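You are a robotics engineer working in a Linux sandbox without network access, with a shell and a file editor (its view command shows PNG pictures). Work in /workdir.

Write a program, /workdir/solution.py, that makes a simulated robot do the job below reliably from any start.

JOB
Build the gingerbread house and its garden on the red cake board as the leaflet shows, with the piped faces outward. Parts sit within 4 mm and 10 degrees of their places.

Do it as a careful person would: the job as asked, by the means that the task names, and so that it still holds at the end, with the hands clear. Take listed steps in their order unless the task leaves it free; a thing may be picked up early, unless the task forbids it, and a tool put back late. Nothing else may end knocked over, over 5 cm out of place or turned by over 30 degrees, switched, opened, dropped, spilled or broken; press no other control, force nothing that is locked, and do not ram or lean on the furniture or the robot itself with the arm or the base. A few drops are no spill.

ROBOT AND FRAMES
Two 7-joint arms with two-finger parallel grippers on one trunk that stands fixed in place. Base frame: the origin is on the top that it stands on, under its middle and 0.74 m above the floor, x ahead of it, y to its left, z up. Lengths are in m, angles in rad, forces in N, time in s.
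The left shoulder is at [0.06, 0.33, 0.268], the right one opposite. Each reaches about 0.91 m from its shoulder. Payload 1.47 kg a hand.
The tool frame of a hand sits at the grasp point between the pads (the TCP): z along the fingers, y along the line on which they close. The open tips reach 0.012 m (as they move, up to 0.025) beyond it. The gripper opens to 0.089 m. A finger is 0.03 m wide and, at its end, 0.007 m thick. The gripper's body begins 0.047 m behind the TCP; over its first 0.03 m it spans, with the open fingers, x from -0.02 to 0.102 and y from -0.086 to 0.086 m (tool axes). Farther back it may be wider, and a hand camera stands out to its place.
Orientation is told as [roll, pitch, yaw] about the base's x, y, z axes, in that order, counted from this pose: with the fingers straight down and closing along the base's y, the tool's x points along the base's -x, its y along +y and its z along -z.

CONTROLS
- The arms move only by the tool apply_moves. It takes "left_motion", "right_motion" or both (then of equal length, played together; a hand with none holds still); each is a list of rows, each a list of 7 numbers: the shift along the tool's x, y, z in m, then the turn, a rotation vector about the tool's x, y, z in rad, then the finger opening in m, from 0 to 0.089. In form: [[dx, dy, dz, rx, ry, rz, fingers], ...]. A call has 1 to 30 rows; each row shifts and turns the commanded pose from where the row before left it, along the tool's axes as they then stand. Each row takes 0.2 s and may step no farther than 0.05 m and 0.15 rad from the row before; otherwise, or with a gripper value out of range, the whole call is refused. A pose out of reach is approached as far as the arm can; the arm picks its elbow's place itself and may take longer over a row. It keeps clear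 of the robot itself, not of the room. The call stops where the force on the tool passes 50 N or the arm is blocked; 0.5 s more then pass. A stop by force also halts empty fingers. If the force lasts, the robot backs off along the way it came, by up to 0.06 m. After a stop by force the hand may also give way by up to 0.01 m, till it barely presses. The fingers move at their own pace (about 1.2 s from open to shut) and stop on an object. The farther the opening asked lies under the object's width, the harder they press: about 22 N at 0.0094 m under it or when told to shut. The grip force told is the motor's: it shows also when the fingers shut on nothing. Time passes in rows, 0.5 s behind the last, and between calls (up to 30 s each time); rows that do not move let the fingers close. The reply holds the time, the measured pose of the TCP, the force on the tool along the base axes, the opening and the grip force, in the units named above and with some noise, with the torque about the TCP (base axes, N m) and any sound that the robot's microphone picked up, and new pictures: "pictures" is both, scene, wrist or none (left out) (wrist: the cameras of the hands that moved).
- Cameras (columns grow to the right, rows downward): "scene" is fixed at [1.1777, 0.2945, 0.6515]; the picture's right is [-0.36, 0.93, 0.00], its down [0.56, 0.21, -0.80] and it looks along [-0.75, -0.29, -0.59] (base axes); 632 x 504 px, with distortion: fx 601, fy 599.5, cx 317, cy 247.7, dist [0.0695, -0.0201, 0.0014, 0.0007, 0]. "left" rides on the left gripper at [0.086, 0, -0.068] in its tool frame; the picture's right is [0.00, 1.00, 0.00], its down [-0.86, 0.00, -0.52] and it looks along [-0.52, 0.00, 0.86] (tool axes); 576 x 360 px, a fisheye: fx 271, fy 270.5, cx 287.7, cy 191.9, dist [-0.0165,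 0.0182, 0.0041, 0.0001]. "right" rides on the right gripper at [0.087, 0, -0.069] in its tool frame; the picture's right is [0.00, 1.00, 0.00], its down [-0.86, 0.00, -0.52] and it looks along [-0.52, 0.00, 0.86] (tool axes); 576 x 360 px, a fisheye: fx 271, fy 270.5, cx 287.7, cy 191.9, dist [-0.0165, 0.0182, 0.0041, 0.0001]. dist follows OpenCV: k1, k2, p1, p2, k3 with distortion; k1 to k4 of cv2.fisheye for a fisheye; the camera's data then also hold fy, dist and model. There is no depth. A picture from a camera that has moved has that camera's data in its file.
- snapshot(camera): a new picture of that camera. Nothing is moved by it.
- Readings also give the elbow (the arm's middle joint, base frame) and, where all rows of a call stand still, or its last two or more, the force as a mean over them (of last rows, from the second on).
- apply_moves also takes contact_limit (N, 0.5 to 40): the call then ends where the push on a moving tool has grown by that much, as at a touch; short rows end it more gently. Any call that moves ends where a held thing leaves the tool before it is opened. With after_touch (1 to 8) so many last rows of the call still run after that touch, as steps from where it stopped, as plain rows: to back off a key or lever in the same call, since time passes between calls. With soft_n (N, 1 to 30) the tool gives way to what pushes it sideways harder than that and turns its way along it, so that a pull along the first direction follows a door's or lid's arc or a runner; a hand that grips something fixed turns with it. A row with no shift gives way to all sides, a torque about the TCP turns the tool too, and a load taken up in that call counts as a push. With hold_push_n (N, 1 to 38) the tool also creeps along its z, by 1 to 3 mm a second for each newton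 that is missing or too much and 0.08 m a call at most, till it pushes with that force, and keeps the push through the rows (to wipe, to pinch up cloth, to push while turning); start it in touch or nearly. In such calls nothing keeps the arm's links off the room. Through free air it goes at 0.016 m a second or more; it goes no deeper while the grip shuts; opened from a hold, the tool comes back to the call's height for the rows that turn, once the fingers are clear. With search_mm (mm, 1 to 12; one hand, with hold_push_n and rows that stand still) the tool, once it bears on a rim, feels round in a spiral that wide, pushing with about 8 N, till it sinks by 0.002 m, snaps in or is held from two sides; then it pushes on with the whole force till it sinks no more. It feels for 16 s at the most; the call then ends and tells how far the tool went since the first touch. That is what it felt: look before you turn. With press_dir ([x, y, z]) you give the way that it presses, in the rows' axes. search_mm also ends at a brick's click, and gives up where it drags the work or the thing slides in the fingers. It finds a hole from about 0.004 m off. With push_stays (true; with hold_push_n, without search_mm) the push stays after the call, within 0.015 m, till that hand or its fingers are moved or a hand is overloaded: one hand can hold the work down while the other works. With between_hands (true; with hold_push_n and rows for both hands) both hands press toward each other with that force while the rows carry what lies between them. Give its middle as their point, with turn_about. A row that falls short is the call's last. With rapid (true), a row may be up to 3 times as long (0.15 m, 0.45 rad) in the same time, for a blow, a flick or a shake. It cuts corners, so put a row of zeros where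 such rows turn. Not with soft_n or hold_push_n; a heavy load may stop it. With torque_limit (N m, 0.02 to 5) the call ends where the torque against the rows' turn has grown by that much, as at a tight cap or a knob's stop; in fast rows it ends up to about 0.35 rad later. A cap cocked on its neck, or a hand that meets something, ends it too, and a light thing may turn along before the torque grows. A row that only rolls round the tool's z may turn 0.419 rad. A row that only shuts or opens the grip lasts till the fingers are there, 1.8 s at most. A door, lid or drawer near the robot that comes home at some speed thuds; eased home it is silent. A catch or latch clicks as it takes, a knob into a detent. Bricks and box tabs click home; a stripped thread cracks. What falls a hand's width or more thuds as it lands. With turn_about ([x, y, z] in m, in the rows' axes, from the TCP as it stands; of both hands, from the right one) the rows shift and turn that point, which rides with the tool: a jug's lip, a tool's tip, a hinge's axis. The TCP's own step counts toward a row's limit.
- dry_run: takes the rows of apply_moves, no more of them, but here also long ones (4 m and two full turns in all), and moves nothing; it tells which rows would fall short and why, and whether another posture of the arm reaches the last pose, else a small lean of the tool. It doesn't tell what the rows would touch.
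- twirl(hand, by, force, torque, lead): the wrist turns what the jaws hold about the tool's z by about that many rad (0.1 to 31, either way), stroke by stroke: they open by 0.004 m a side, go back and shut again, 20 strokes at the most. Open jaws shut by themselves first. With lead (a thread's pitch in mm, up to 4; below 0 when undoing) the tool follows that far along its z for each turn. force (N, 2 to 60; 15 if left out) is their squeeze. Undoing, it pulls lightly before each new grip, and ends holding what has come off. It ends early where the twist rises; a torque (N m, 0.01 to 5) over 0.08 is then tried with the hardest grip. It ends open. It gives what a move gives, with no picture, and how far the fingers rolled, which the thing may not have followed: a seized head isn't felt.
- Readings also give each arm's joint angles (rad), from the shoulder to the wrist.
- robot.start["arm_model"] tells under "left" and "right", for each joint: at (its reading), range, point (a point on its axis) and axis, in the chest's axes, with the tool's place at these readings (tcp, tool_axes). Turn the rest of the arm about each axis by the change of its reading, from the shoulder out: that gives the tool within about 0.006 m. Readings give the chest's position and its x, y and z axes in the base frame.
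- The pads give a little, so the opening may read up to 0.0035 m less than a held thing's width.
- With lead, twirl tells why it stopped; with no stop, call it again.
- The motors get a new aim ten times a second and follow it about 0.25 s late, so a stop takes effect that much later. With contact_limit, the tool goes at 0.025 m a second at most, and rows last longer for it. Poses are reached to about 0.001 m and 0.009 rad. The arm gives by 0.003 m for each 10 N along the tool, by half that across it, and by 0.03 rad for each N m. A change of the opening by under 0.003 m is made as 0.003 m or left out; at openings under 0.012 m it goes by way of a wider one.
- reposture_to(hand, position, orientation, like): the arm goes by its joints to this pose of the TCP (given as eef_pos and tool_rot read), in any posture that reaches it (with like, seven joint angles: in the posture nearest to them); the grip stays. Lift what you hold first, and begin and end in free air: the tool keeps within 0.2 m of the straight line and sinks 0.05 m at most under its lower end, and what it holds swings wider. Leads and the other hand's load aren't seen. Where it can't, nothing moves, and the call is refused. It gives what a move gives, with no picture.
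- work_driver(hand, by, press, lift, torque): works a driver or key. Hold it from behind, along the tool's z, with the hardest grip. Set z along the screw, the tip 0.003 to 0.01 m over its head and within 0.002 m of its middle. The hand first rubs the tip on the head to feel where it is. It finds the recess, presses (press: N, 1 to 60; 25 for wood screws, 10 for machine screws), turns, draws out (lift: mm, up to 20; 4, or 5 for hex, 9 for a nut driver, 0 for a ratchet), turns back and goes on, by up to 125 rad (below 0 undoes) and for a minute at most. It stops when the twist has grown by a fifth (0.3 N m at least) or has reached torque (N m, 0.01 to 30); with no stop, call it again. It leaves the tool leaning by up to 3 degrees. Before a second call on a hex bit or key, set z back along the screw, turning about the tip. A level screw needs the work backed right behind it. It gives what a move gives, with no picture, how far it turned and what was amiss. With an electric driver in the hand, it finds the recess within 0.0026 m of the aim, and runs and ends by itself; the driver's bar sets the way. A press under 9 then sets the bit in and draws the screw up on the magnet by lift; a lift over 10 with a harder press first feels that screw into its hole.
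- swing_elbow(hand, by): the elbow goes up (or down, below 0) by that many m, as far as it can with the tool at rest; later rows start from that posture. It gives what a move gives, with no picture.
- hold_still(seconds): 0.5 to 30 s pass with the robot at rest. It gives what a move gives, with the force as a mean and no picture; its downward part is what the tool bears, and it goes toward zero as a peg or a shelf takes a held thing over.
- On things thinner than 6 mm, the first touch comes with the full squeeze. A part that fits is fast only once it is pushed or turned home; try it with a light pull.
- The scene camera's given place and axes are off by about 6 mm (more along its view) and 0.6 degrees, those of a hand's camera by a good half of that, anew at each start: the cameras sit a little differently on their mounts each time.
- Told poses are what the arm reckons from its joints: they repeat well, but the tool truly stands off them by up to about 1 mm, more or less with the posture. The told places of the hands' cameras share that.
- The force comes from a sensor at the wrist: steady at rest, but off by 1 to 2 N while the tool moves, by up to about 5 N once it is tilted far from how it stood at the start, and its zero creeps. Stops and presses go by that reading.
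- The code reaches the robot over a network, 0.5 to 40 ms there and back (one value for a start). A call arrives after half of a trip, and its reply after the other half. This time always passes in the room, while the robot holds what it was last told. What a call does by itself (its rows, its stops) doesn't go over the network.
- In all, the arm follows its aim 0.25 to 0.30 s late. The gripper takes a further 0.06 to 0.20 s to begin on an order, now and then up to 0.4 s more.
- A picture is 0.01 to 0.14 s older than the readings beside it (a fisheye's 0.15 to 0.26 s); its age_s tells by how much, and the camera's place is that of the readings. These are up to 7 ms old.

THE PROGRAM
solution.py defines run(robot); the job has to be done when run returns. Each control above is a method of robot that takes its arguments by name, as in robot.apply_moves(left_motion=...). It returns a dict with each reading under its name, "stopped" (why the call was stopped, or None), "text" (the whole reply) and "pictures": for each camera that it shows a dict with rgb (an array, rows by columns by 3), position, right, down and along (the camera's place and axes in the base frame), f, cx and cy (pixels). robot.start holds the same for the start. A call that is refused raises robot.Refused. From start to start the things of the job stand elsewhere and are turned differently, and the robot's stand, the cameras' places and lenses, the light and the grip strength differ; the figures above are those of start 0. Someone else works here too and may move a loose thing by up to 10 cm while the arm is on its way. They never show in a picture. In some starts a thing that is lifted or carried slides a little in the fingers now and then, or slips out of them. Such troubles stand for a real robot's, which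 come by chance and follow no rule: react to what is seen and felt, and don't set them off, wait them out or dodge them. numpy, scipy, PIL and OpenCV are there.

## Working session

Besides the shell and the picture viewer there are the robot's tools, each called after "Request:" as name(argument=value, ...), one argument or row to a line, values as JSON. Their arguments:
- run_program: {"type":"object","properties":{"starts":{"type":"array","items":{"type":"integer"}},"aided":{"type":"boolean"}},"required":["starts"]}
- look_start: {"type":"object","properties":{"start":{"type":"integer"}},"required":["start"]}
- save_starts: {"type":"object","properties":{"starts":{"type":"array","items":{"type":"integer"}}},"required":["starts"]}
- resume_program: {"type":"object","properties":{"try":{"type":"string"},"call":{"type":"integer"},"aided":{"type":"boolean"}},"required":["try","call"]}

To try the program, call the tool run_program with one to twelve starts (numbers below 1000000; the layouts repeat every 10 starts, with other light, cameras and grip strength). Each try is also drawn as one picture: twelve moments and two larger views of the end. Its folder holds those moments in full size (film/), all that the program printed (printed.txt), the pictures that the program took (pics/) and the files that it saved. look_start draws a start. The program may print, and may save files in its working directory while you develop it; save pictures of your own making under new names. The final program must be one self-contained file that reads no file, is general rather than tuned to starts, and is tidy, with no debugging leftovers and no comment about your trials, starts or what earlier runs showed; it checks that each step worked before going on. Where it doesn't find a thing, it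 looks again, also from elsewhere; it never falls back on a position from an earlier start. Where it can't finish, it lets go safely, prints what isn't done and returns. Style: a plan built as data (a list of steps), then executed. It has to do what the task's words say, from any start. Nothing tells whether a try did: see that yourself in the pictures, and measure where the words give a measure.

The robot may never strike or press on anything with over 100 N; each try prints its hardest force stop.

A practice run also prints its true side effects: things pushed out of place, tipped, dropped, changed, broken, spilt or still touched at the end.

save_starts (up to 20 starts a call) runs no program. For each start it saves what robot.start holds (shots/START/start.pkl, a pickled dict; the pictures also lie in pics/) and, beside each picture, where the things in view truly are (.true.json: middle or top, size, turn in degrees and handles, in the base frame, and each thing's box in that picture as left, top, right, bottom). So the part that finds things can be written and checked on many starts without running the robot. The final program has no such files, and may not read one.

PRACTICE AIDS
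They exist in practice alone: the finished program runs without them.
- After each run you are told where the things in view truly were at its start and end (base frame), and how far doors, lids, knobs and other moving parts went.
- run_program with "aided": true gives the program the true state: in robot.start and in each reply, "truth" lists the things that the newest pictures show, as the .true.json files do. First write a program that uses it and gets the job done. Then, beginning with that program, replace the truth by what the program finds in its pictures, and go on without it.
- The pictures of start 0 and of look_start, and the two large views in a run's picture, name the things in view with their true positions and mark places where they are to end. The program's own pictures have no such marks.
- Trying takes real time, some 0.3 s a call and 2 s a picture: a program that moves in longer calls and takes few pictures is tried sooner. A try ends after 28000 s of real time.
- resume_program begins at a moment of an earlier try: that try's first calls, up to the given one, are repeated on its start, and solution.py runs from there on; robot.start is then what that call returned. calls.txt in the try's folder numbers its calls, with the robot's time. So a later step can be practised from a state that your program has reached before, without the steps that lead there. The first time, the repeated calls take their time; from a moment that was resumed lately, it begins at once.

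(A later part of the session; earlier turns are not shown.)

```bash
cd /workdir && cat src/c_vision.py
```

```text
# ---------------------------------------------------------------- seeing

# Hue in degrees and how far a thing's hue may lie from it.
HUES = {"red": (-4, 14), "ginger": (22, 12), "wafer": (42, 14), "yellow": (45, 12),
        "green": (115, 40), "teal": (187, 35)}
EDGE_LOSS = 0.35  # pixels by which the blur eats into an outline
COARSEST = 2.2 * MM  # piping is lost where a pixel covers more of a face than this


def ramp(value, zero, one):
    return np.clip((value - zero) / (one - zero), 0, 1)


def likeness(rgb, colour):
    """How much each pixel looks like the colour, from 0 to 1."""
    red, green, blue = np.moveaxis(rgb, -1, 0)
    a, b, value = red - (green + blue) / 2, (green - blue) * 0.866, np.maximum(np.maximum(red, green), blue)
    saturation = np.hypot(a, b) / (value + 15)
    if colour == "white":
        return ramp(saturation, 0.5, 0.12) * ramp(value, 35, 65)
    if colour == "chocolate":
        return ramp(value, 110, 70) * ramp(a / (value + 15), 0, 0.15)
    if colour == "purple":
        return ramp((blue - green) / (value + 15), 0.06, 0.2)
    hue, spread = HUES[colour]
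    off = np.abs((np.arctan2(b, a) / DEG - hue + 180) % 360 - 180)
    return ramp(off, 1.4 * spread, 0.5 * spread) * ramp(saturation, 0.18, 0.38)


class Camera:
    """What is learnt about a camera: how it sits on its mount, and its colour cast."""

    def __init__(self):
        self.mount, self.gains = np.eye(4), np.ones(3, np.float32)


class View:
    """One picture. The hands are those of the moment it was taken, for they hide things."""

    def __init__(self, picture, camera, hands=()):
        self.lens, self.camera, self.hands = picture, camera, list(hands)
        u, _, vt = np.linalg.svd(np.array([picture["right"], picture["down"], picture["along"]]).T)
        self.told = pose(u @ vt, picture["position"])
        self.raw = np.asarray(picture["rgb"], np.float32)
        self.size = np.array(self.raw.shape[1::-1])
        self.focal = np.array([picture["f"], picture.get("fy", picture["f"])])
        self.middle = np.array([picture["cx"], picture["cy"]])
        self.fisheye = picture.get("model") == "fisheye"

    @property
    def pose(self):
        return self.told @ self.camera.mount

    def distort(self, ideal):
        k = self.lens.get("dist", np.zeros(5))
        r2 = (ideal ** 2).sum(-1, keepdims=True)
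        if self.fisheye:
            return ideal * (1 + r2 * (k[0] + r2 * (k[1] + r2 * (k[2] + r2 * k[3]))))
        r2, skew = np.minimum(r2, 2), np.array([k[3], k[2]])
        return ideal * (1 + r2 * (k[0] + r2 * (k[1] + r2 * k[4])) + 2 * (ideal @ skew)[..., None]) + r2 * skew

    def project(self, points):
        local = moved(inv(self.pose), points)
        if self.fisheye:
            aside = norm(local[..., :2], axis=-1, keepdims=True) + 1e-12
            ideal = local[..., :2] / aside * np.arctan2(aside, local[..., 2:])
        else:
            ideal = local[..., :2] / np.maximum(local[..., 2:], 1e-3)
        return self.distort(ideal) * self.focal + self.middle

    def rays(self, pixels):
        seen = (pixels - self.middle) / self.focal
        ideal = seen
        for _ in range(5):
            ideal = ideal + seen - self.distort(ideal)
        aside = norm(ideal, axis=-1, keepdims=True) + 1e-12
        ahead = aside / np.tan(aside) if self.fisheye else np.ones_like(aside)
        return unit(np.concatenate([ideal, ahead], -1)) @ self.pose[:3, :3].T

    def inside(self, pixels, margin=3):
        framed = ((pixels > margin) & (pixels < self.size - 1 - margin)).all(-1)
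        return framed & (norm((pixels - self.middle) / self.focal, axis=-1) < 1.05)

    def cast(self, bodies, pixels):
        return cast(bodies + self.hands, self.pose[:3, 3], self.rays(pixels))

    def colours(self, pixels):
        spots = [pixels[..., 1], pixels[..., 0]]
        return np.stack([map_coordinates(self.raw[..., c], spots, order=1, mode="nearest")
                         for c in range(3)], -1) * self.camera.gains

    def on_level(self, pixels, height):
        origin, rays = self.pose[:3, 3], self.rays(pixels)
        return origin + rays * (height - origin[2]) / np.minimum(rays[..., 2:], -1e-3)


class Marks:
    """The points of a body's outline and piping that a view should show."""

    def __init__(self, view, body, scene):
        self.view, self.body = view, body
        shape, eye = body.shape, moved(inv(body.pose), view.pose[:3, 3])
        facing = np.einsum("nj,nfj->nf", unit(eye - shape.edges[:, 0]), shape.edges[:, 2:])
        outline = shape.edges[facing[:, 0] * facing[:, 1] < 0, :2]
        sight = eye - shape.piping[:, 0]
        squareness = unit(sight)[:, 1] * np.sign(shape.piping[:, 0, 1])
        piping = shape.piping[squareness > np.maximum(0.25, norm(sight, axis=1) / view.focal[0] / COARSEST)]
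        self.lines = np.concatenate([outline, piping])
        self.piped = np.arange(len(self.lines)) >= len(outline)
        self.keep(view.inside(self.in_picture()[0]))
        pixels, normals = self.in_picture()
        bodies = [body] + [other for other in scene if other is not body]
        (ahead, depth_ahead), (behind, depth_behind) = (view.cast(bodies, pixels + s * normals) for s in (1, -1))
        self.lines[ahead == 0, 1] *= -1  # the normals now point out of the body
        beyond = np.where(ahead == 0, behind, ahead)
        unlike = np.array([{other.shape.colour, shape.colour} not in ({shape.colour}, {"ginger", "wafer"})
                           for other in bodies + view.hands] + [True])
        distance = norm(self.lines[:, 0] - eye, axis=1)
        free = np.where(ahead == 0, depth_behind, depth_ahead) > distance * (1 - 4 / view.focal[0])
        edge = ((ahead == 0) != (behind == 0)) & unlike[beyond] & free
        self.keep(np.where(self.piped, (ahead == 0) & (behind == 0), edge))

    def keep(self, chosen):
        self.lines, self.piped = self.lines[chosen], self.piped[chosen]

    @property
    def points(self):
        return moved(self.body.pose, self.lines[:, 0])

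    def in_picture(self):
        pixels = self.view.project(self.points)
        along = self.view.project(moved(self.body.pose, self.lines[:, 0] + 1e-4 * self.lines[:, 1])) - pixels
        return pixels, unit(along)[:, ::-1] * (1, -1)

    def search(self, reach):
        """Looks across each mark, so many pixels either way, for its edge or line of icing."""
        pixels, self.normals = self.in_picture()
        steps = np.arange(-2 * reach - 6, 2 * reach + 7) / 2
        spots = pixels[:, None] + steps[:, None] * self.normals[:, None]
        along = 0.6 * self.normals[:, None, ::-1] * (1, -1)
        rgb = (self.view.colours(spots + along) + self.view.colours(spots - along)) / 2

        def at(profile, offset):
            return profile[:, 6 + offset:profile.shape[1] - 6 + offset]

        like, pale = likeness(rgb, self.body.shape.colour), rgb.min(-1)
        leaving = (np.max([at(like, k) for k in (-2, -4, -6)], axis=0) - (at(like, 3) + at(like, 6)) / 2).clip(0)
        change = norm(at(rgb, 1) - at(rgb, -1) + at(rgb, 2) - at(rgb, -2), axis=-1)
        ridge = (at(pale, 0) - np.maximum(at(pale, -5), at(pale, 5))) / (at(pale, 0) + 10)
        strength = np.where(self.piped[:, None], ramp(ridge, 0.02, 0.25), leaving)
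        peak = np.where(self.piped[:, None], at(pale, -1) + at(pale, 0) + at(pale, 1), change)
        crest = (peak[:, 1:-1] >= peak[:, :-2]) & (peak[:, 1:-1] > peak[:, 2:])
        offsets = steps[7:-7]
        strength = strength[:, 1:-1] * crest
        best = np.argmax(strength * np.sqrt(peak[:, 1:-1]) * np.exp(-(offsets / reach) ** 2), axis=1)
        rows = np.arange(len(best))
        before, top, after = (peak[rows, best + k] for k in range(3))
        offset = offsets[best] + ((after - before) / (4 * np.abs(2 * top - before - after) + 1e-6)).clip(-0.3, 0.3)
        self.found = pixels + (offset + EDGE_LOSS * ~self.piped)[:, None] * self.normals
        self.strength = ramp(strength[rows, best], 0.15, 0.6)

    def misses(self):
        """How far each mark lies from what was found, in pixels."""
        return ((self.view.project(self.points) - self.found) * self.normals).sum(1)

    def slopes(self):
        """How the misses grow as the marks move in the room."""
        pixels = self.view.project(self.points[:, None] + 1e-5 * np.eye(4, 3))
        return np.einsum("nkj,nj->nk", pixels[:, :3] - pixels[:, 3:], self.normals) / 1e-5


class Unknown:
    """A small rigid motion to be fitted: of bodies, of views, of both together, or of a camera on its mount.

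    The spreads (mm along and degrees about the frame's axes) tell how large it may well be."""

    def __init__(self, frame, mm, degrees, bodies=(), views=(), camera=None):
        self.frame, self.bodies, self.views, self.camera = frame, bodies, views, camera
        self.spread = np.r_[np.ones(3) * mm * MM, np.ones(3) * degrees * DEG] + 1e-9
        self.total = np.zeros(6)

    def columns(self, marks, slopes):
        sign = (marks.body in self.bodies) - (marks.view in self.views or marks.view.camera is self.camera)
        if not sign:
            return np.zeros((len(slopes), 6))
        frame = marks.view.pose if self.camera else self.frame
        local = slopes @ frame[:3, :3]
        return sign * np.hstack([local, np.cross(moved(inv(frame), marks.points), local)])

    def advance(self, step):
        self.total += step
        if self.camera:
            self.camera.mount = self.camera.mount @ twist(step)
            return
        motion = self.frame @ twist(step) @ inv(self.frame)
        self.frame = motion @ self.frame
        for body in self.bodies:
            body.pose = motion @ body.pose
        for view in self.views:
            view.told = motion @ view.told


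def fit(views, bodies, scene, unknowns, reaches):
    """Adjusts the unknowns till the bodies' marks lie on the pictures' edges. Returns the marks."""
    prior = np.concatenate([unknown.spread for unknown in unknowns]) ** -2.0
    for reach in reaches:
        found = [Marks(view, body, scene) for view in views for body in bodies]
        found = [marks for marks in found if len(marks.lines)]
        for marks in found:
            marks.search(reach)
        for tolerance in (reach, reach / 2, reach / 3, reach / 4):
            normal = np.diag(prior)
            pull = prior * np.concatenate([unknown.total for unknown in unknowns])
            for marks in found:
                misses, slopes = marks.misses(), marks.slopes()
                jacobian = np.hstack([unknown.columns(marks, slopes) for unknown in unknowns])
                weights = marks.strength / (1 + (misses / tolerance) ** 2)
                normal += jacobian.T @ (jacobian * weights[:, None])
                pull += jacobian.T @ (misses * weights)
            for unknown, step in zip(unknowns, -np.linalg.solve(normal, pull).reshape(-1, 6)):
                unknown.advance(step)
    return found


def agreement(found, body):
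    """The share of a body's marks that the pictures bear out, and the number of its marks."""
    hits = [(marks.strength > 0.2) & (np.abs(marks.misses()) < 1.3) for marks in found if marks.body is body]
    return (np.concatenate(hits).mean(), sum(map(len, hits))) if hits else (0.0, 0)


def board_guess(views, headings):
    """The board's rough pose: its pattern is sought in a map, as from above, of what looks red and what teal."""
    cell, half = 4, 200

    def grid(xs, ys):
        return np.stack(np.broadcast_arrays(xs, ys[:, None], BOARD_TOP + 2), -1) * MM

    table = grid(np.arange(-100, 1100, cell), np.arange(-700, 700, cell))
    redness = np.zeros(table.shape[:2], np.float32)
    for view in views:
        pixels = view.project(table)
        rgb = view.colours(pixels)
        redness += (likeness(rgb, "red") - likeness(rgb, "teal")) * view.inside(pixels)
    spots = grid(*[np.arange(-half, half + 1, cell)] * 2)
    outside = (np.abs(spots) - BOARD.high)[..., :2].max(-1)
    iced = GUIDES.distance(spots.reshape(-1, 3), 2 * MM).reshape(outside.shape) < MM
    pattern = (2 * (outside < 0) - (outside < 20 * MM) - 3 * iced).astype(np.float32)
    matches = []
    for heading in headings:
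        turned = cv2.warpAffine(pattern, cv2.getRotationMatrix2D((half / cell,) * 2, -float(heading), 1), pattern.shape)
        _, score, _, (column, row) = cv2.minMaxLoc(cv2.matchTemplate(redness, turned, cv2.TM_CCORR))
        matches.append((score, shift(*table[row, column, :2] / MM + half) @ turn("z", heading)))
    return max(matches, key=lambda match: match[0])[1]


def silhouette(view, body):
    mask = np.zeros(view.size[::-1], np.uint8)
    for piece in body.shape.pieces:
        corners = view.project(moved(body.pose, piece)).clip(-999, 1999) * 8
        cv2.fillConvexPoly(mask, cv2.convexHull(corners.astype(np.int32)), 1, shift=3)
    return mask


def stray_patches(view, part, others):
    """The patches of the part's colour around the tray that no other thing accounts for, largest first."""
    mask = likeness(cv2.GaussianBlur(view.raw * view.camera.gains, (0, 0), 1), part.shape.colour) > 0.5
    pixels = np.argwhere(mask)[:, ::-1]
    ground = np.array([body.shape in GROUND for body in others + view.hands] + [False])
    known = np.zeros(mask.shape, np.uint8)
    known[mask] = ~ground[view.cast(others, pixels)[0]]
    stray = (mask & (cv2.dilate(known, np.ones((5, 5))) == 0)).astype(np.uint8)
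    stray = cv2.morphologyEx(cv2.morphologyEx(stray, cv2.MORPH_OPEN, np.ones((3, 3))), cv2.MORPH_CLOSE, np.ones((7, 7)))
    count, labels, stats, _ = cv2.connectedComponentsWithStats(stray)
    return [labels == k for k in 1 + np.argsort(-stats[1:, cv2.CC_STAT_AREA])[:3] if stats[k, cv2.CC_STAT_AREA] > 30]


def settle(body, others):
    """Moves a body up or down till it rests on the others."""
    high = moved(shift(z=300), body.shape.points[::3] @ body.pose[:3, :3].T + body.pose[:3, 3])
    origin = body.centre + (0, 0, 100)
    _, depth = cast(others, origin, unit(high - origin))
    fall = min((depth - norm(high - origin, axis=1)).min(), high[:, 2].min())
    body.pose = shift(z=300 - fall / MM) @ body.pose


def resting_poses(view, patch, shape, tilts, others):
    """The few ways for a shape to rest that match the patch best."""
    middle, scored = np.argwhere(patch).mean(0)[::-1], []
    ground = [body for body in others if body.shape in (TABLE, TRAY, BOARD)]
    for tilt in tilts:
        body = Body(shape, turn("x", tilt))
        for _ in range(3):
            body.pose = pose(position=view.on_level(middle, body.centre[2]) - body.centre) @ body.pose
            settle(body, ground)
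        for heading in range(0, 360, 15):
            guess = Body(shape, about(body.centre, turn("z", heading)) @ body.pose)
            moments = cv2.moments(silhouette(view, guess))
            drawn = np.array([moments["m10"], moments["m01"]]) / max(moments["m00"], 1)
            guess.pose[:3, 3] += view.on_level(middle, body.centre[2]) - view.on_level(drawn, body.centre[2])
            mask = silhouette(view, guess) > 0
            scored.append((np.count_nonzero(mask & patch) / np.count_nonzero(mask | patch), guess.pose))
    return [guess for overlap, guess in sorted(scored, key=lambda item: -item[0])[:6] if overlap > 0.3]


def locate(views, part, tilts, scene):
    """Looks for a part anywhere about the tray and puts it where the pictures bear it out best. Tells how well."""
    others = [body for body in scene if body is not part]
    guesses = [part.pose] + [guess for view in views for patch in stray_patches(view, part, others)
                             for guess in resting_poses(view, patch, part.shape, tilts, others)]
    results = []
    for part.pose in guesses:
        loose = Unknown(pose(position=part.centre), (5, 5, 1), (2, 2, 8), [part])
        share, count = agreement(fit(views, [part], scene, [loose], (10, 6, 3)), part)
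        results.append(((share - 0.4) * np.sqrt(count), share * (count > 15), part.pose))
    _, share, part.pose = max(results, key=lambda result: result[0])
    return share
```

```bash
cd /workdir && cat src/d_arms.py src/e_plan.py
```

```text
# ---------------------------------------------------------------- the hands

UPPER_ARM, FOREARM, WRIST_OFFSET = 0.298, 0.351, 0.076
WIDEST = 89  # the fingers' opening in mm


def fingertip(opening):
    """How far the tips reach beyond the tool point, in mm."""
    return np.sqrt(55 ** 2 - (opening / 2 - 9) ** 2) - 30


@lru_cache(maxsize=None)
def hand_shape(opening):
    half, tip = opening / 2, fingertip(opening)
    finger = [box((-15.5, 15.5), (half, half + 7), (tip - 40, tip)),
              np.vstack([box((-9, 9), (half + 6, half + 7), (tip - 1,)),
                         box((-9, 9), (half + 6, half + 13), (tip - 48, tip - 8))]),
              np.vstack([box((-14, 14), (half + 3, half + 17), (tip - 42,)),
                         box((-14, 14), (half + 3, min(half + 50, 86)), (tip - 80, tip - 62))])]
    body = [np.vstack([box((-22, 22), (-54, 54), (-46,)), box((-38, 38), (-54, 54), (-150,))]),
            np.vstack([box((72, 105), (-14, 14), (-62, -95)), box((30, 35), (-14, 14), (-110, -130))]),
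            lathed([(48, -150), (48, -290)])]
    return Shape("black", finger + [piece * (1, -1, 1) for piece in finger] + body, spacing=6)


def downward(heading, lean=0.0):
    """The tool pointing down with its camera toward the heading, the fingers leaning that way."""
    return turn("z", heading) @ turn("x", 180) @ turn("y", lean)


def between(start, end, share):
    return pose((start @ twist(np.r_[0, 0, 0, rotvec(inv(start) @ end) * share]))[:3, :3],
                start[:3, 3] + share * (end[:3, 3] - start[:3, 3]))


def apart(a, b):
    """The distance (mm) and the angle (degrees) between two poses."""
    return np.array([norm(a[:3, 3] - b[:3, 3]) / MM, norm(rotvec(inv(a) @ b)) / DEG])


def in_steps(poses, mm, degrees):
    """The poses after the first, with as many between them as keep each step that short."""
    steps = []
    for start, end in zip(poses, poses[1:]):
        count = max(1, int(np.ceil((apart(start, end) / (mm, degrees)).max())))
        steps += [between(start, end, (k + 1) / count) for k in range(count)]
    return steps


class Hitch(Exception):
    """A step did not go as planned."""


class Link:
    """The robot, with its newest readings."""

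    def __init__(self, robot):
        self.robot, self.readings = robot, dict(robot.start)

    def call(self, control, **arguments):
        try:
            reply = getattr(self.robot, control)(**arguments)
        except self.robot.Refused as refusal:
            raise Hitch(f"{control} was refused: {refusal}") from refusal
        self.readings.update(reply)
        return reply


class Aim:
    """The commanded pose, from which rows count. It is never told, so it is filtered out of the readings."""
    SCATTER = np.diag([(0.3 * MM) ** 2] * 3 + [(0.3 * DEG) ** 2] * 3)

    def __init__(self, reading):
        self.pose, self.doubt = reading, 2 * self.SCATTER

    def advance(self, end):
        lever = np.eye(6)
        lever[:3, 3:] = np.cross(np.eye(3), end[:3, 3] - self.pose[:3, 3]).T
        self.pose, self.doubt = end, lever @ self.doubt @ lever.T + self.SCATTER / 100

    def correct(self, reading):
        gain = self.doubt @ inv(self.doubt + self.SCATTER)
        miss = np.r_[reading[:3, 3] - self.pose[:3, 3], rotvec(reading @ inv(self.pose))]
        self.pose = about(self.pose[:3, 3], twist(gain @ miss)) @ self.pose
        self.doubt = self.doubt - gain @ self.doubt


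class Arm:
    def __init__(self, link, side):
        self.link, self.side, self.camera = link, side, Camera()
        model = link.readings["arm_model"][side]
        self.shoulder = np.add(link.readings["chest position"], model["point"][0])
        self.sense = np.sign(model["axis"][0][2])
        self.aim = Aim(self.told)
        self.error = np.eye(4)  # takes the told pose to the one that the camera sees
        self.opening = min(self.width, WIDEST)
        self.load, self.hold = None, np.eye(4)  # the part in the fingers and its pose in the tool's frame
        self.origin = None  # where the tool stood when it took the part

    def reading(self, name):
        return np.array(self.link.readings[f"{self.side}_{name}"])

    @property
    def told(self):
        return pose(Rotation.from_euler("xyz", self.reading("tool_rot")).as_matrix(),
                    self.reading("eef_pos")) @ downward(180)

    @property
    def tool(self):
        return self.error @ self.told

    @property
    def width(self):
        return float(self.reading("width")) / MM

    @property
    def gripping(self):
        return self.width > 3.5 and self.reading("grip_force") > 0.45

    @property
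    def hand(self):
        return Body(hand_shape(round(self.width)), self.tool)

    def bearing(self, tool):
        x, y, _ = tool[:3, 3] - self.shoulder
        return np.arctan2(y, x)

    def wrist(self, tool):
        """The tool's tilt from straight down (a rotation vector) and its roll from the middle of its range."""
        axis = np.cross((0, 0, -1), tool[:3, 2])
        tilt = unit(axis) * np.arctan2(norm(axis), -tool[2, 2])
        level = twist(np.r_[0, 0, 0, -tilt]) @ tool
        return np.r_[tilt, (np.arctan2(level[1, 0], level[0, 0]) - self.bearing(tool) + np.pi) % (2 * np.pi) - np.pi]

    def sweep(self, *stops):
        """Poses round the shoulder through the stops, turning the wrist the way its range allows."""
        wrists = [self.wrist(stop) for stop in stops]
        roll = -self.sense * self.reading("joint angles")[6]
        wrists[0][3] += 2 * np.pi * round((roll - wrists[0][3]) / (2 * np.pi))
        poses = [stops[0]]
        for start, end, first, last in zip(stops, stops[1:], wrists, wrists[1:]):
            swing = (self.bearing(end) - self.bearing(start)) / DEG
            unswung = about(self.shoulder, turn("z", -swing)) @ end
            for share in np.linspace(0, 1, 2 + int(max(norm(last - first) / 0.8, abs(swing) / 30)))[1:]:
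                place = about(self.shoulder, turn("z", share * swing)) @ between(start, unswung, share)
                wrist = first + share * (last - first)
                heading = (self.bearing(place) + wrist[3]) / DEG
                poses.append(twist(np.r_[place[:3, 3], wrist[:3]]) @ downward(heading))
        return poses

    def skeleton(self, tool):
        """Shoulder, elbow, wrist, flange and tool point, with the elbow straight above the line to the wrist."""
        flange = tool @ shift(z=-247)
        wrist = moved(flange, WRIST_OFFSET * unit(moved(inv(flange), self.shoulder) * (1, 1, 0)))
        reach = wrist - self.shoulder
        along = (UPPER_ARM ** 2 - FOREARM ** 2 + reach @ reach) / (2 * norm(reach))
        upward = np.sqrt(max(0, UPPER_ARM ** 2 - along ** 2)) * unit(np.cross(reach, np.cross((0, 0, 1), reach)))
        return np.array([self.shoulder, self.shoulder + along * unit(reach) + upward, wrist, flange[:3, 3], tool[:3, 3]])

    def outline(self, tool):
        """Points along the forearm and the hand."""
        joints = self.skeleton(tool)
        return np.vstack([along_segment(a, b, 0.03) for a, b in zip(joints[1:], joints[2:])])

    def stoop(self, tool):
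        """How far the upper arm leans toward the hand, in radians."""
        _, elbow, wrist, _, _ = self.skeleton(tool) - self.shoulder
        return np.arctan2(elbow[:2] @ unit(wrist[:2]), elbow[2])

    def strain(self, tool):
        """How awkward a pose is: 0 when easy, 1 near the end of the reach or of the wrist's range,
        or where the elbow begins to stand out behind the robot."""
        reach = norm(self.skeleton(tool)[2] - self.shoulder)
        outward = tool[:2, 2] @ unit((tool[:3, 3] - self.shoulder)[:2])
        excess = [(reach - 0.55) / 0.07, (-0.1 - self.stoop(tool)) / 0.2,
                  (abs(self.wrist(tool)[3]) - 2.2) / 0.7, (outward - 0.5) / 0.4]
        return (np.maximum(excess, 0) ** 2).sum()

    def rows(self, poses):
        return [[*map(float, np.r_[step[:3, 3], rotvec(step)]), self.opening * MM]
                for step in (inv(a) @ b for a, b in zip([self.aim.pose] + poses, poses))]

    def reaches(self, poses):
        reply = self.link.call("dry_run", **{f"{self.side}_motion": self.rows(poses)})
        return "fall short" not in reply["text"]

    def follow(self, poses, mm=25, degrees=8, **options):
        """Moves through the poses in rows of at most that size. Tells whether it got to the end."""
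        steps = in_steps([self.aim.pose] + [inv(self.error) @ p for p in poses], mm, degrees)
        for first in range(0, len(steps), 30):
            batch = steps[first:first + 30]
            reply = self.link.call("apply_moves", **{f"{self.side}_motion": self.rows(batch)}, **options)
            arrived = not reply["stopped"] and (apart(self.told, batch[-1]) < 6).all()
            if arrived:
                self.aim.advance(batch[-1])
                self.aim.correct(self.told)
            else:
                self.aim = Aim(self.told)
            if self.load:
                self.load.pose = self.tool @ self.hold
            if not arrived:
                return False
        return True

    def feel(self, poses, mm=5, force=3.0):
        """Moves slowly and stops at a touch."""
        return self.follow(poses, mm, 4, contact_limit=force)

    def set_fingers(self, *openings):
        for opening in (*openings, openings[-1]):
            self.opening = float(np.clip(opening, 0, WIDEST))
            self.link.call("apply_moves", **{f"{self.side}_motion": self.rows([self.aim.pose])})

    def grasp(self, width, closing):
        """Closes on something that wide; anew if the grip is slack, for the fingers never stop quite alike."""
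        for _ in range(12):
            self.set_fingers(*np.add(width, closing))
            if self.reading("grip_force") > 1.5:
                break
            self.set_fingers(width + 12)
        return self.gripping and abs(self.width - width) < 4

    def raise_elbow(self):
        """Keeps the elbow above the line to the hand, where it is clear of the room."""
        sag = self.skeleton(self.told)[1, 2] - self.reading("elbow")[2]
        if sag > 0.012 and abs(self.reading("joint angles")[2]) > 0.3:
            self.link.call("swing_elbow", hand=self.side, by=float(sag))
            self.aim = Aim(self.told)

    def unwind(self):
        """Takes the twist out of the upper arm. The hand needs free air around it."""
        like = self.reading("joint angles")
        if abs(like[2]) > 0.3:
            like[:3] = self.sense * self.bearing(self.told), self.stoop(self.told) - 0.18, 0
            like[[4, 6]] = 0, -self.sense * self.wrist(self.told)[3]
            self.link.call("reposture_to", hand=self.side, position=self.reading("eef_pos").tolist(),
                           orientation=self.reading("tool_rot").tolist(), like=like.tolist())
            self.aim = Aim(self.told)


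# ---------------------------------------------------------------- the plan

@dataclass(eq=False)
class Grip:
    tool: np.ndarray  # in the part's frame
    width: float
    cost: float


def grip(tips, heading, width, lean=0.0, cost=0.0):
    """A grip from above with the fingertips at that point of the part."""
    return Grip(shift(*tips) @ downward(heading, lean) @ shift(z=-fingertip(width)), width, cost + abs(lean) / 100)


def by_faces(height, cost=0.0):
    return [grip((0, 0, height + abs(lean) / 6), heading, 2 * HALF_THICK, lean, cost)
            for heading in (0, 180) for lean in (0, -15, 15)]


def by_edges(height, width):
    return [grip((0, 0, height), heading, width, lean) for heading in (-90, 90) for lean in (0, -15, 15)]


@dataclass(eq=False)
class Kind:
    """A kind of part: how to hold it, which turns leave it looking the same and how it may rest."""
    name: str
    grips: list
    closing: tuple  # the openings by which the fingers close, in mm over the part's width
    symmetries: tuple = (np.eye(4),)
    tilts: tuple = (0, 90, -90)


EITHER_WAY = (np.eye(4), turn("z", 180))
ANY_WAY = tuple(turn("z", a) for a in range(0, 360, 45))
DROP_GRIPS = [grip((0, 0, 7.5 + lean / 5), 0, 19.5, lean) for lean in (0, 15, 30)]
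# Fingers told to go under 6 mm squeeze with full force, which the brittle trees would not bear.
LIGHTLY = (5.5, 2.3, -0.9)
KINDS = {
    GABLE: Kind("gable", by_faces(66), (-4.5,)),
    SIDE: Kind("side panel", by_faces(28), (-4.5,)),
    DOOR: Kind("door", [grip((0, -12.5, 13), -90, 30, -8), grip((0, -12.5, 13), 90, 30, 8)], (-5,)),
    ROOF: Kind("roof panel", by_faces(52), (-4.5,), (np.eye(4), shift(z=66) @ turn("y", 180))),
    WAFER: Kind("wafer roll", [grip((0, 0, 5.5), 0, 18)], (-3,), EITHER_WAY, (0,)),
    FORKED_TREE: Kind("forked tree", by_faces(30), LIGHTLY, EITHER_WAY),
    POINTED_TREE: Kind("pointed tree", by_faces(67.5), LIGHTLY, EITHER_WAY),
    FENCE: Kind("fence", by_edges(11, 60) + by_faces(12, 0.5), (-4,), EITHER_WAY),
    YELLOW_DROP: Kind("yellow drop", DROP_GRIPS, (-3,), ANY_WAY, (0, 90)),
    PURPLE_DROP: Kind("purple drop", DROP_GRIPS, (-3,), ANY_WAY, (0, 90)),
}


@dataclass(eq=False)
class Step:
    """Sets a part of this shape at a place on the board. The entry leads there, in the place's frame:
    the part is measured in the fingers at its first pose and let go at its last."""
    name: str
    shape: Shape
    place: np.ndarray
    entry: tuple = (shift(z=15), shift(z=0.2))


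def on_board(x, y, heading=0, z=0):
    return shift(x, y, BOARD_TOP + z) @ turn("z", heading)


def on_hooks(side):
    return on_board(side * 57.3, MIDDLE, side * 90, 54.9) @ turn("x", ROOF_PITCH - 90) @ shift(y=-HALF_THICK)


ASKEW = (shift(z=70) @ turn("z", 30), shift(z=13) @ turn("z", 30), shift(z=11), shift(z=0.2))
FROM_FRONT = (shift(0, -10, 15), shift(0, -0.2, 11), shift(0, -0.2, 0.2))
ONTO_SLOPE = (shift(0, -12, 8), shift(0, -0.8, 3), shift(0, -0.8, 0.5))
# The finger under the second roof panel has to pass over the first one's upper edge.
OVER_RIDGE = tuple(offset @ turn("x", 12) for offset in ONTO_SLOPE[:2] + (shift(0, -0.8, 1.8),))
CROSSWISE = (shift(z=72), shift(z=0.2))
SIDES = (("left", -1), ("right", 1))

PLAN = [
    Step("front gable", GABLE, on_board(0, 0)),
    Step("back gable", GABLE, on_board(0, 2 * MIDDLE, 180)),
    *[Step(f"{name} side panel", SIDE, on_board(side * 46.5, MIDDLE, side * 90), ASKEW) for name, side in SIDES],
    Step("door", DOOR, on_board(0, -8), FROM_FRONT),
    Step("right roof panel", ROOF, on_hooks(1), ONTO_SLOPE),
    Step("left roof panel", ROOF, on_hooks(-1), OVER_RIDGE),
    Step("wafer roll on the ridge", WAFER, on_board(0, MIDDLE, 90, 95), (shift(z=12), shift(z=0.6))),
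    *[Step(f"{name} forked tree", FORKED_TREE, on_board(side * 100, MIDDLE)) for name, side in SIDES],
    *[Step(f"{name} pointed tree", POINTED_TREE, on_board(side * 100, MIDDLE, 90), CROSSWISE) for name, side in SIDES],
    *[Step(f"{name} fence", FENCE, on_board(side * 90, -85)) for name, side in SIDES],
    Step("back left drop", YELLOW_DROP, on_board(-27, -48.2)),
    Step("back right drop", PURPLE_DROP, on_board(27, -48.2)),
    Step("front left drop", PURPLE_DROP, on_board(-27, -88.2)),
    Step("front right drop", YELLOW_DROP, on_board(27, -88.2)),
]

# Where each hand waits and watches the board, and from where it measures the board first (board frame).
LOOKOUTS = {"right": shift(-190, -195, 150) @ downward(-128, -22), "left": shift(250, 50, 170) @ downward(5, -22)}
ASIDE = {"right": shift(-20, -880, 200) @ downward(-120), "left": shift(560, 370, 280) @ downward(50)}  # base frame
SEARCH_SPOTS = [(0, -60, 0), (0, 110, 0), (-230, -60, 0), (230, -60, 0), (-230, 90, 0), (230, 90, 0)]
SURVEYS = {"right": [(-60, -70, -110), (60, 20, -20), (-30, 80, 90), (-150, 0, 150)],
           "left": [(130, 20, 10), (60, -80, -70), (-80, -50, -150), (-60, 70, -220)]}
```

```bash
cd /workdir && cat src/f_builder.py src/z_debug.py; cat dev/fake.py
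```

```text
# ---------------------------------------------------------------- building

@dataclass(eq=False)
class Move:
    """One way to bring a part to its goal."""
    arm: Arm
    grip: Grip
    pick: np.ndarray  # the tool in the part's frame
    goal: np.ndarray  # the part's pose in the place's frame


def clear_of(shape, tool, width):
    """The move back along the tool that takes the fingers well clear of a part; the tool is in the part's frame."""
    return shift(z=moved(inv(tool), shape.corners)[:, 2].min() / MM - fingertip(width) - 14)


class Builder:
    def __init__(self, robot):
        self.link = Link(robot)
        self.arms = [Arm(self.link, side) for side in ("left", "right")]
        self.scene_camera = Camera()
        self.board, self.guides = Body(BOARD, np.eye(4)), Body(GUIDES, np.eye(4))
        self.tray, self.racks = Body(TRAY, np.eye(4)), Body(RACKS, np.eye(4))
        self.room = [Body(TABLE, np.eye(4)), Body(LEAFLET, np.eye(4))]
        self.parts = [Body(shape, shift(x, y, TRAY_TOP)) for shape, x, y, _ in PACKING]
        self.scene = [self.board, self.guides, self.tray, self.racks, *self.room, *self.parts]
        self.placed = {}  # step: part
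        self.astray = set()  # parts that have to be looked for

    def other(self, arm):
        return self.arms[arm is self.arms[0]]

    # ------------------------------------------------------------ looking

    def photograph(self):
        rows = {f"{arm.side}_motion": arm.rows([arm.aim.pose]) for arm in self.arms}
        pictures = self.link.call("apply_moves", **rows, pictures="both")["pictures"]
        hands = [arm.hand for arm in self.arms]
        views = [View(pictures[arm.side], arm.camera, hands) for arm in self.arms]
        for arm in self.arms:
            arm.error = np.eye(4)
            if arm.load:
                arm.load.pose = arm.tool @ arm.hold
        return views + [View(pictures["scene"], self.scene_camera, hands)]

    def look(self):
        """Takes pictures and follows the board in them, with all that stands on it."""
        views, riders = self.photograph(), [self.board, self.guides, *self.placed.values()]
        heading = rotvec(self.board.pose)[2] / DEG
        for reaches in ((6, 3), (12, 6, 3, 3)):
            loose = Unknown(self.board.pose, (5, 5, 0), (0, 0, 2), riders)
            found = fit(views, [self.board, self.guides], self.scene, [loose], reaches)
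            if agreement(found, self.guides)[0] > 0.6:
                return views
            motion = board_guess(views, heading + np.arange(-45, 46, 3)) @ inv(self.board.pose)
            for body in riders:
                body.pose = motion @ body.pose
        raise Hitch("the board is not to be seen")

    def measure(self, views, loose, reaches=(6, 4, 3)):
        """Fits the hands against the board, and with them the loose unknowns' parts. Returns the marks."""
        told = [view.told for view in views]
        unknowns = [Unknown(pose(position=arm.tool[:3, 3]), 0.4, 0.05, [arm.load] if arm.load else [], [view])
                    for arm, view in zip(self.arms, views)]
        unknowns.append(Unknown(self.board.pose, 0.3, 0, views=views[2:]))
        parts = [part for unknown in loose for part in unknown.bodies]
        found = fit(views, [self.board, self.guides, *parts], self.scene, unknowns + loose, reaches)
        for arm, view, before in zip(self.arms, views, told):
            arm.error = view.told @ inv(before) @ arm.error
            if arm.load:
                arm.hold = inv(arm.tool) @ arm.load.pose
        return found

    def look_at(self, part):
        """Measures a part where it rests. Tells how well the pictures bear it out."""
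        loose = Unknown(pose(position=part.centre), (3, 3, 0.3), (0.5, 0.5, 2), [part])
        return agreement(self.measure(self.look(), [loose]), part)[0]

    def look_in_hand(self, arm, in_doubt=False):
        """Measures how the part sits in the fingers, in which it may have slid down and turned."""
        views, part, pads = self.look(), arm.load, arm.tool @ shift(z=15)
        firm, _ = agreement(self.measure(views, [Unknown(pads, 0.15, 0.15, [part])]), part)
        height = part.centre[2]
        slid, count = agreement(fit(views, [part], self.scene, [Unknown(pads, (3, 0.1, 3), (0.1, 5, 0.1), [part])],
                                    (16, 10, 6, 4, 3)), part)
        if slid > 0.55 and (slid - firm) * count > 5 and (in_doubt or height - part.centre[2] > 1.5 * MM or firm < 0.6):
            arm.hold = inv(arm.tool) @ part.pose
        part.pose = arm.tool @ arm.hold

    def find(self, part):
        """Looks for a part that is not where it was: from afar, from above the tray if need be, then close by."""
        tilts = KINDS[part.shape].tilts
        for spot in [None, part.centre, *moved(self.tray.pose, np.array(SEARCH_SPOTS) * MM)]:
            if spot is not None:
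                self.hover(spot, 190)
            if locate(self.look(), part, tilts, self.scene) > 0.45:
                self.hover(part.centre, 125)
                if locate(self.look(), part, tilts, self.scene) > 0.55:
                    return
        raise Hitch(f"the {KINDS[part.shape].name} is nowhere to be seen")

    def survey(self):
        """Finds the kit, and how each camera sits on its mount."""
        view = View(self.link.readings["pictures"]["scene"], self.scene_camera, [arm.hand for arm in self.arms])
        board = board_guess([view], range(0, 360, 3))
        for body in self.scene:
            body.pose = board @ body.pose
        self.calibrate([view], (12, 6, 3))
        views = []
        for arm in self.arms:
            self.travel(arm, self.board.pose @ shift(z=130) @ LOOKOUTS[arm.side])
            arm.unwind()
        for arm in self.arms:
            for x, y, heading in SURVEYS[arm.side]:
                self.travel(arm, self.board.pose @ shift(x, y, 135) @ downward(heading))
                reply = self.link.call("apply_moves", **{f"{arm.side}_motion": arm.rows([arm.aim.pose])}, pictures="wrist")
                views.append(View(reply["pictures"][arm.side], arm.camera, [a.hand for a in self.arms]))
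            self.park(arm)
        self.calibrate(views + self.photograph(), (20, 12, 6, 3, 3))

    def calibrate(self, views, reaches):
        cameras = dict.fromkeys(view.camera for view in views)
        unknowns = [Unknown(self.board.pose, (20, 20, 0), (0, 0, 5), self.scene)]
        unknowns += [Unknown(None, 5, 0.6, camera=camera) for camera in cameras]
        unknowns += [Unknown(self.board.pose, 0.4, 0.02, views=[view for view in views if view.camera is camera])
                     for camera in cameras]
        unknowns += [Unknown(view.pose, 0.1, 0.02, views=[view]) for view in views]
        return fit(views, [self.board, self.guides, *self.parts], self.scene, unknowns, reaches)

    # ------------------------------------------------------------ moving

    def route(self, arm, end):
        """Poses across to above the end, at the lowest height that is clear of everything."""
        others = [body for body in self.scene if body is not arm.load] + [self.other(arm).hand]
        openings = np.linspace(arm.width, arm.opening, 1 + int(abs(arm.width - arm.opening) + 18) // 20)
        carried = [Body(hand_shape(round(opening)), np.eye(4)) for opening in openings]
        carried += [Body(arm.load.shape, arm.hold)] if arm.load else []
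        for level in np.arange(min(arm.tool[2, 3], end[2, 3]), 0.4, 0.012):
            across = arm.sweep(*(pose(position=(0, 0, max(0, level - p[2, 3]))) @ p for p in (arm.tool, end)))
            if all(gap(Body(body.shape, tool @ body.pose), others, 0.012) >= 0.012
                   for tool in [across[0]] + in_steps(across, 18, 10) for body in carried):
                return across
        raise Hitch("no free way for the hand")

    def cross(self, arm, end):
        """Goes over everything to above the end. Tells how many mm are left to go down."""
        across = self.route(arm, end)
        if not arm.follow(across, 20 if arm.load else 35):
            raise Hitch("the hand was held up on its way")
        arm.raise_elbow()
        return apart(across[-1], end)[0]

    def travel(self, arm, end):
        if self.cross(arm, end) > 0.5 and not arm.feel([end]):
            raise Hitch("the hand met something on its way down")

    def approach(self, arm, target):
        """Travels to the pose that target() gives, with a look at the board before going down."""
        for _ in range(3):
            end = target()
            if self.cross(arm, end) > 15:
                self.look()
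            if apart(end, target())[0] < 4:
                break
        if not arm.feel([target()]):
            raise Hitch("the hand met something on its way down")

    def berths(self, arm, *busy):
        """Where an arm may wait: first its lookout, unless the other one needs that room to get to these poses."""
        other = self.other(arm)
        taken = np.vstack([other.outline(tool) for tool in (other.tool, *busy)])
        return sorted([self.tray.pose @ LOOKOUTS[arm.side], ASIDE[arm.side]],
                      key=lambda tool: cdist(arm.outline(tool), taken).min() < 0.18)

    def park(self, arm, berth=None):
        berth = self.berths(arm)[0] if berth is None else berth
        if apart(arm.tool, berth)[0] > 10:
            arm.opening = WIDEST
            self.travel(arm, berth)
            arm.unwind()

    def make_room(self, arm, *tools):
        self.park(self.other(arm), self.berths(self.other(arm), *tools)[0])

    def hover(self, point, height):
        """Brings the camera of the handier arm to look at a point from that height."""
        options = [(arm, shift(*point[:2] / MM, height) @ downward(arm.bearing(pose(position=point)) / DEG, lean))
                   for arm in self.arms for lean in (0, 20, 40)]
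        arm, tool = min(options, key=lambda option: option[0].strain(option[1]))
        self.make_room(arm, tool)
        arm.opening = WIDEST
        self.travel(arm, tool)

    # ------------------------------------------------------------ one step

    def effort(self, arm, tool, opening, part):
        """What it costs to have the hand there; infinite where it does not fit."""
        strain, others = arm.strain(tool), [body for body in self.scene if body is not part]
        if strain > 2:
            return np.inf
        room = min(gap(Body(hand_shape(round(opening)), tool @ shift(z=-back)), others, 0.004) for back in (0, 15))
        return strain + (0.004 - room) * 100 if room > 0.0003 else np.inf

    def choose(self, part, step):
        kind, place, options = KINDS[part.shape], self.board.pose @ step.place, []
        for arm, grip in product(self.arms, kind.grips):
            picks = [(self.effort(arm, part.pose @ s @ grip.tool, grip.width + 14, part), s) for s in kind.symmetries]
            if min(cost for cost, _ in picks) == np.inf:
                continue
            puts = [(self.effort(arm, place @ step.entry[-1] @ s @ grip.tool, grip.width + 6, part), s)
                    for s in kind.symmetries]
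            for (pick_cost, first), (put_cost, last) in product(picks, puts):
                turning = apart(part.pose @ first, place @ last)[1] / 1000
                distance = norm(part.centre - (self.tray.pose @ LOOKOUTS[arm.side])[:3, 3])
                options.append((pick_cost + put_cost + grip.cost + turning + distance / 10,
                                Move(arm, grip, first @ grip.tool, last @ inv(first))))
        moves = [move for cost, move in sorted(options, key=lambda option: option[0])[:8] if cost < np.inf]
        for choice, move in product((0, 1), moves):
            pick, put = part.pose @ move.pick, place @ step.entry[-1] @ move.goal @ move.pick
            arm, lifted = move.arm, shift(z=60) @ pick
            self.park(self.other(arm), self.berths(self.other(arm), lifted, pick, put)[choice])
            if arm.reaches(arm.sweep(arm.told, lifted, pick, lifted, shift(z=40) @ put, put)):
                return move
        raise Hitch("no hand can bring the part to its place")

    def pick(self, part, move):
        arm, above = move.arm, move.pick @ clear_of(part.shape, move.pick, move.grip.width)
        arm.opening = move.grip.width + 14
        self.approach(arm, lambda: part.pose @ above)
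        if self.look_at(part) < 0.5:
            raise Hitch("the part is not where it was")
        if not arm.feel([part.pose @ above, part.pose @ move.pick]):
            raise Hitch("the fingers met something")
        if not arm.grasp(move.grip.width, KINDS[part.shape].closing):
            raise Hitch("the fingers did not close on the part")
        hold = inv(arm.tool) @ part.pose
        hold[1, 3] = inv(move.pick)[1, 3]
        arm.load, arm.hold, arm.origin = part, hold, arm.tool
        if not arm.follow([shift(z=14) @ arm.tool], 5):
            raise Hitch("the part did not come along")

    def lower(self, arm, path):
        """Feels along the path; where the part meets a sloping edge, it follows the sideways push.
        Tells whether the part got in between its guides."""
        steps, unloaded = in_steps(path, 1, 2), arm.reading("contact_force")
        ahead = path
        for _ in range(5):
            arm.feel(ahead, 3, 4)
            if not arm.gripping:
                raise Hitch("the part left the fingers")
            if apart(arm.tool, steps[-1])[0] < 1.8:
                break
            steps = steps[min(len(steps) - 1, 2 + np.argmin([apart(arm.tool, step).sum() for step in steps])):]
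            arm.follow([steps[0]] * 3)
            push = arm.reading("contact_force") - unloaded
            if push[2] > 8 or push[2] > 3 and norm(push[:2]) < 0.25 * push[2]:
                break
            nudge = shift(*unit(push[:2]) * min(0.7, 0.4 * norm(push[:2])))
            steps = [nudge @ step for step in steps]
            ahead = steps[:-1:2] + steps[-1:]
        return apart(arm.tool, steps[-1])[0] < 4

    def put(self, step, move):
        arm, part = move.arm, move.arm.load

        def path():
            return [self.board.pose @ step.place @ offset @ move.goal @ inv(arm.hold) for offset in step.entry]

        for attempt in range(4):
            if apart(arm.tool, path()[0])[0] > 15:
                self.approach(arm, lambda: path()[0])
                self.make_room(arm, path()[-1])
            self.look_in_hand(arm, in_doubt=attempt > 0)
            entry = path()
            if apart(arm.tool, entry[0])[0] > 15:
                continue
            seated = self.lower(arm, entry)
            self.look()
            if seated and apart(entry[-1], path()[-1])[0] < 2:
                self.release(arm)
                part.pose = self.board.pose @ step.place @ move.goal
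                return
            arm.follow([pose(position=(0, 0, entry[0][2, 3] - arm.tool[2, 3])) @ arm.tool], 5)
        raise Hitch("the part does not go in")

    def release(self, arm):
        part, width = arm.load, arm.width
        arm.set_fingers(width + 6.5)
        arm.load = None
        arm.follow([arm.tool @ clear_of(part.shape, inv(arm.hold), width)], 6)

    def back_out(self, arm):
        """Sets what the hand holds back where it was taken, and gets the fingers clear."""
        if arm.load and arm.gripping:
            arm.raise_elbow()
            self.travel(arm, shift(z=20) @ arm.origin)
            self.lower(arm, [arm.tool, arm.origin])
            self.release(arm)
        else:
            arm.load = None
            arm.set_fingers(max(arm.width, arm.opening) + 8)
            arm.follow([arm.tool @ shift(z=-50)], 6)

    def in_place(self, part, step):
        middle = pose(position=part.shape.centre)
        home = self.board.pose @ step.place @ middle
        return any((apart(part.pose @ symmetry @ middle, home) < (3.5, 7)).all()
                   for symmetry in KINDS[part.shape].symmetries)

    def inspect(self):
        """Measures all that is built. A part that is not at its place no longer counts as placed."""
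        views = self.look()
        homes = {part: part.pose for part in self.placed.values()}
        found = self.measure(views, [Unknown(pose(position=part.centre), 1.5, 3, [part]) for part in homes], (4, 3, 3))
        for step, part in list(self.placed.items()):
            share, count = agreement(found, part)
            _V.append((step, share, count, _off(self, step)))
            if count < 25 or share > 0.3 and self.in_place(part, step):
                part.pose = homes[part]
            else:
                del self.placed[step]
                self.astray.add(part)

    def carry_out(self, step):
        while self.astray:
            self.find(self.astray.pop())
        free = [part for part in self.parts if part.shape is step.shape and part not in self.placed.values()]
        part = min(free, key=lambda body: round(norm(body.centre - (self.board.pose @ step.place)[:3, 3]), 2))
        if self.in_place(part, step):
            self.placed[step] = part
            return
        move = self.choose(part, step)
        try:
            self.pick(part, move)
            self.put(step, move)
            self.placed[step] = part
        except Hitch:
            self.astray.add(part)
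            self.back_out(move.arm)
        self.park(move.arm)
        self.park(self.other(move.arm))
        self.inspect()


def run(robot):
    builder = Builder(robot)
    builder.survey()
    for _ in range(len(PLAN) + 6):
        todo = [step for step in PLAN if step not in builder.placed]
        if todo:
            builder.carry_out(todo[0])




# ======== DEBUG
import pickle, time, traceback
np.set_printoptions(precision=2, suppress=True, linewidth=200)
_LOG = []; _S = {'n': 0, 't': 0.0, 'b': None, 'f': None, 'k': 0}
def _p(*a):
    print(f"[{_S['n']:3d} {_S['t']:6.1f}]", *a, file=_S['f'], flush=True)
def _six(M): return np.r_[M[:3, 3] / MM, rotvec(M) / DEG].round(1)
def _name(b): return KINDS[b.shape].name if b.shape in KINDS else b.shape.colour
_call = Link.call
def _call2(self, control, **a):
    try: r = _call(self, control, **a)
    except Hitch as e:
        _LOG.append((control, a, str(e))); _p('REFUSED', e); raise
    _LOG.append((control, a, r)); _S['n'] += 1; _S['t'] = r.get('time_s', _S['t'])
    if control == 'dry_run':
        if 'every row' not in r['text']: _p('   dry', r['text'][:300])
    elif not a.get('pictures'):
        for h in ('left', 'right'):
            if h + '_motion' in a or a.get('hand') == h:
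                B = inv(_S['b'].board.pose)
                _p('     ', control[:5], h[0], len(a.get(h + '_motion', [])), 'c%g' % a['contact_limit'] if 'contact_limit' in a else '', (moved(B, r[h + '_eef_pos']) / MM).round(1), 'q', np.round(r[h + '_joint angles'], 1),
                   'F', (B[:3, :3] @ r[h + '_contact_force']).round(1), 'w', round(r[h + '_width'] / MM, 1), r[h + '_grip_force'], ('TOUCH ' + r['stopped'][11:17] if 'as much as was asked' in r['stopped'] else r['stopped']) if r['stopped'] else '', {k: v for k, v in r.items() if k not in self.robot.start and not any(x in k for x in ('truth', 'joints allow', 'mean force', 'stopped in'))} or '')
    return r
Link.call = _call2
_fit = fit
def fit(views, bodies, scene, unknowns, reaches, *a, **k):
    t = time.process_time(); found = _S['found'] = _fit(views, bodies, scene, unknowns, reaches, *a, **k)
    if len(unknowns) == 1:
        if bodies[0].shape is not BOARD and unknowns[0].spread[1] < 2e-4: _p('   wide', np.r_[unknowns[0].total[:3] / MM, unknowns[0].total[3:] / DEG].round(1), '%.2f/%d' % agreement(found, bodies[0]))
        elif bodies[0].shape is BOARD and (agreement(found, bodies[1])[0] < .7 or norm(unknowns[0].total[:3]) > 1e-3): _p('   BOARD', unknowns[0].total / MM, agreement(found, bodies[1]))
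    elif any(b.shape is BOARD for b in bodies):
        _p('   fit', round(time.process_time() - t, 1), 's', ' '.join(str(np.r_[u.total[:3] / MM, u.total[3:] / DEG].round(1)[:3 if u.views else 6]) for u in unknowns[:4]),
           '|', ' '.join(_name(b)[:5] + ':' + ','.join('%.2f/%d' % agreement([m for m in found if m.view is v], b) for v in views) for b in bodies[1:3]))
    return found
def _wrap(name, after):
    f = getattr(Builder, name)
    def g(self, *a, **k):
        _S['b'] = self
        if name == 'carry_out': _p('STEP', a[0].name)
        try: r = f(self, *a, **k)
        except Hitch as e:
            if not hasattr(e, 'told'): e.told = 1; _p('HITCH in', name, e); print('HITCH', _S['n'], name, e)
            raise
        if after: after(self, r, *a)
        return r
    setattr(Builder, name, g)
def _done(self, r, step, *a):
    if step in self.placed:
        part = self.placed[step]
        _p('PLACED', step.name)
_wrap('carry_out', _done)
_wrap('survey', lambda s, r: _p('SURVEY', _six(s.board.pose), [_six(c.mount) for c in (s.arms[0].camera, s.arms[1].camera, s.scene_camera)]))
_wrap('choose', lambda s, m, *a: m and _p('  move', m.arm.side, _six(m.pick), _six(m.goal)))
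for _n in ('pick', 'put', 'park'): _wrap(_n, None)
def _off(self, step):
    part = self.placed[step]
    return min((_six(inv(self.board.pose @ step.place @ pose(position=part.shape.centre)) @ part.pose @ s @ pose(position=part.shape.centre)) for s in KINDS[part.shape].symmetries), key=norm)
_V = []
def _ins(s, f):
    _p('  INSPECT', ' '.join('%s:%.2f/%d/%.1f/%.0f' % (KINDS[k.shape].name[:3], a, n, norm(o[:3]), norm(o[3:])) for k, a, n, o in _V))
    for k, a, n, o in _V:
        if k not in s.placed: _p('AMISS', k.name, a, n, o); print('AMISS', _S['n'], k.name)
    _V.clear()
_wrap('inspect', _ins)
_wrap('find', lambda s, r, p: _p('  FOUND', _name(p), _six(inv(s.board.pose) @ p.pose)))
_locate = locate
def locate(views, part, *a):
    t = time.process_time(); r = _locate(views, part, *a); _p('   locate', round(time.process_time() - t, 1), 's', r, _six(inv(_S['b'].board.pose) @ part.pose)); return r
_photo = Builder.photograph
def _photo2(self, *a, **k):
    views = _photo(self, *a, **k)
    _LOG[-1][1]['state'] = dict(board=self.board.pose, tray=self.tray.pose, poses=[p.pose for p in self.parts], loads=[self.parts.index(x.load) if x.load else None for x in self.arms],
                                mounts=[v.camera.mount for v in views], gains=[v.camera.gains for v in views], placed={s.name: self.parts.index(p) for s, p in self.placed.items()},
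                                by=[f.name for f in traceback.extract_stack()[-6:-1]])
    return views
Builder.photograph = _photo2
_run = run
def run(robot):
    _S['f'] = open('log.txt', 'w'); t = time.time()
    try: _run(robot)
    except Exception:
        _p(traceback.format_exc()); print(traceback.format_exc()[-60:])
    finally:
        if type(robot).__name__ != 'Fake': pickle.dump((robot.start, _LOG), open('log.pkl', 'wb'))
        print('real', round(time.time() - t), 'cpu', round(time.process_time()))
# kinematic stand-in robot: checks the logic and the planner without pictures
import sys; sys.path.insert(0,'/workdir'); import os; os.chdir('/tmp')
import pickle,json,numpy as np, solution as S
from scipy.spatial.transform import Rotation
from lib import truth_board
k=int(sys.argv[1]) if len(sys.argv)>1 else 0
B=truth_board(json.load(open(f'/workdir/shots/{k}/pics/000_scene.true.json'))['things'])
class Fake:
    replay=True
    class Refused(Exception): pass
    def __init__(s):
        s.start=pickle.load(open(f'/workdir/shots/{k}/start.pkl','rb')); s.r=dict(s.start)
    def apply_moves(s,**a):
        for h in('left','right'):
            if h+'_motion' not in a: continue
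            M=S.pose(Rotation.from_euler('xyz',s.r[h+'_tool_rot']).as_matrix(),s.r[h+'_eef_pos'])@S.downward(180)
            assert 0<len(a[h+'_motion'])<=30
            for row in a[h+'_motion']:
                assert np.linalg.norm(row[:3])<=.05 and np.linalg.norm(row[3:6])<=.15; M=M@S.twist(row[:6])
            s.r[h+'_eef_pos']=M[:3,3]; s.r[h+'_tool_rot']=Rotation.from_matrix((M@S.inv(S.downward(180)))[:3,:3]).as_euler('xyz')
            arm=[x for x in S._S['b'].arms if x.side==h][0]
            s.r[h+'_width']=max(row[6],W.get(h,0)/1000); s.r[h+'_joint angles']=[0]*6+[-arm.sense*arm.wrist(M)[3]]
        s.r['time_s']+=.5+.2*len(a.get('left_motion',a.get('right_motion')))
        return dict(s.r)
    def dry_run(s,**a): return {'text':'every row is in reach'}
W={}
def calibrate(self,views,r):
    M=B@S.inv(self.board.pose)
    for b in self.scene: b.pose=M@b.pose
S.Builder.look=S.Builder.look_at=S.Builder.look_in_hand=lambda *a:1.0; S.Builder.calibrate=calibrate; S.Builder.inspect=lambda *a:None
S.Arm.gripping=True
ch=S.Builder.choose
def choose(self,*a):
    m=ch(self,*a)
    if m: W[m.arm.side]=m.grip.width
    return m
S.Builder.choose=choose
S.run(Fake())
```

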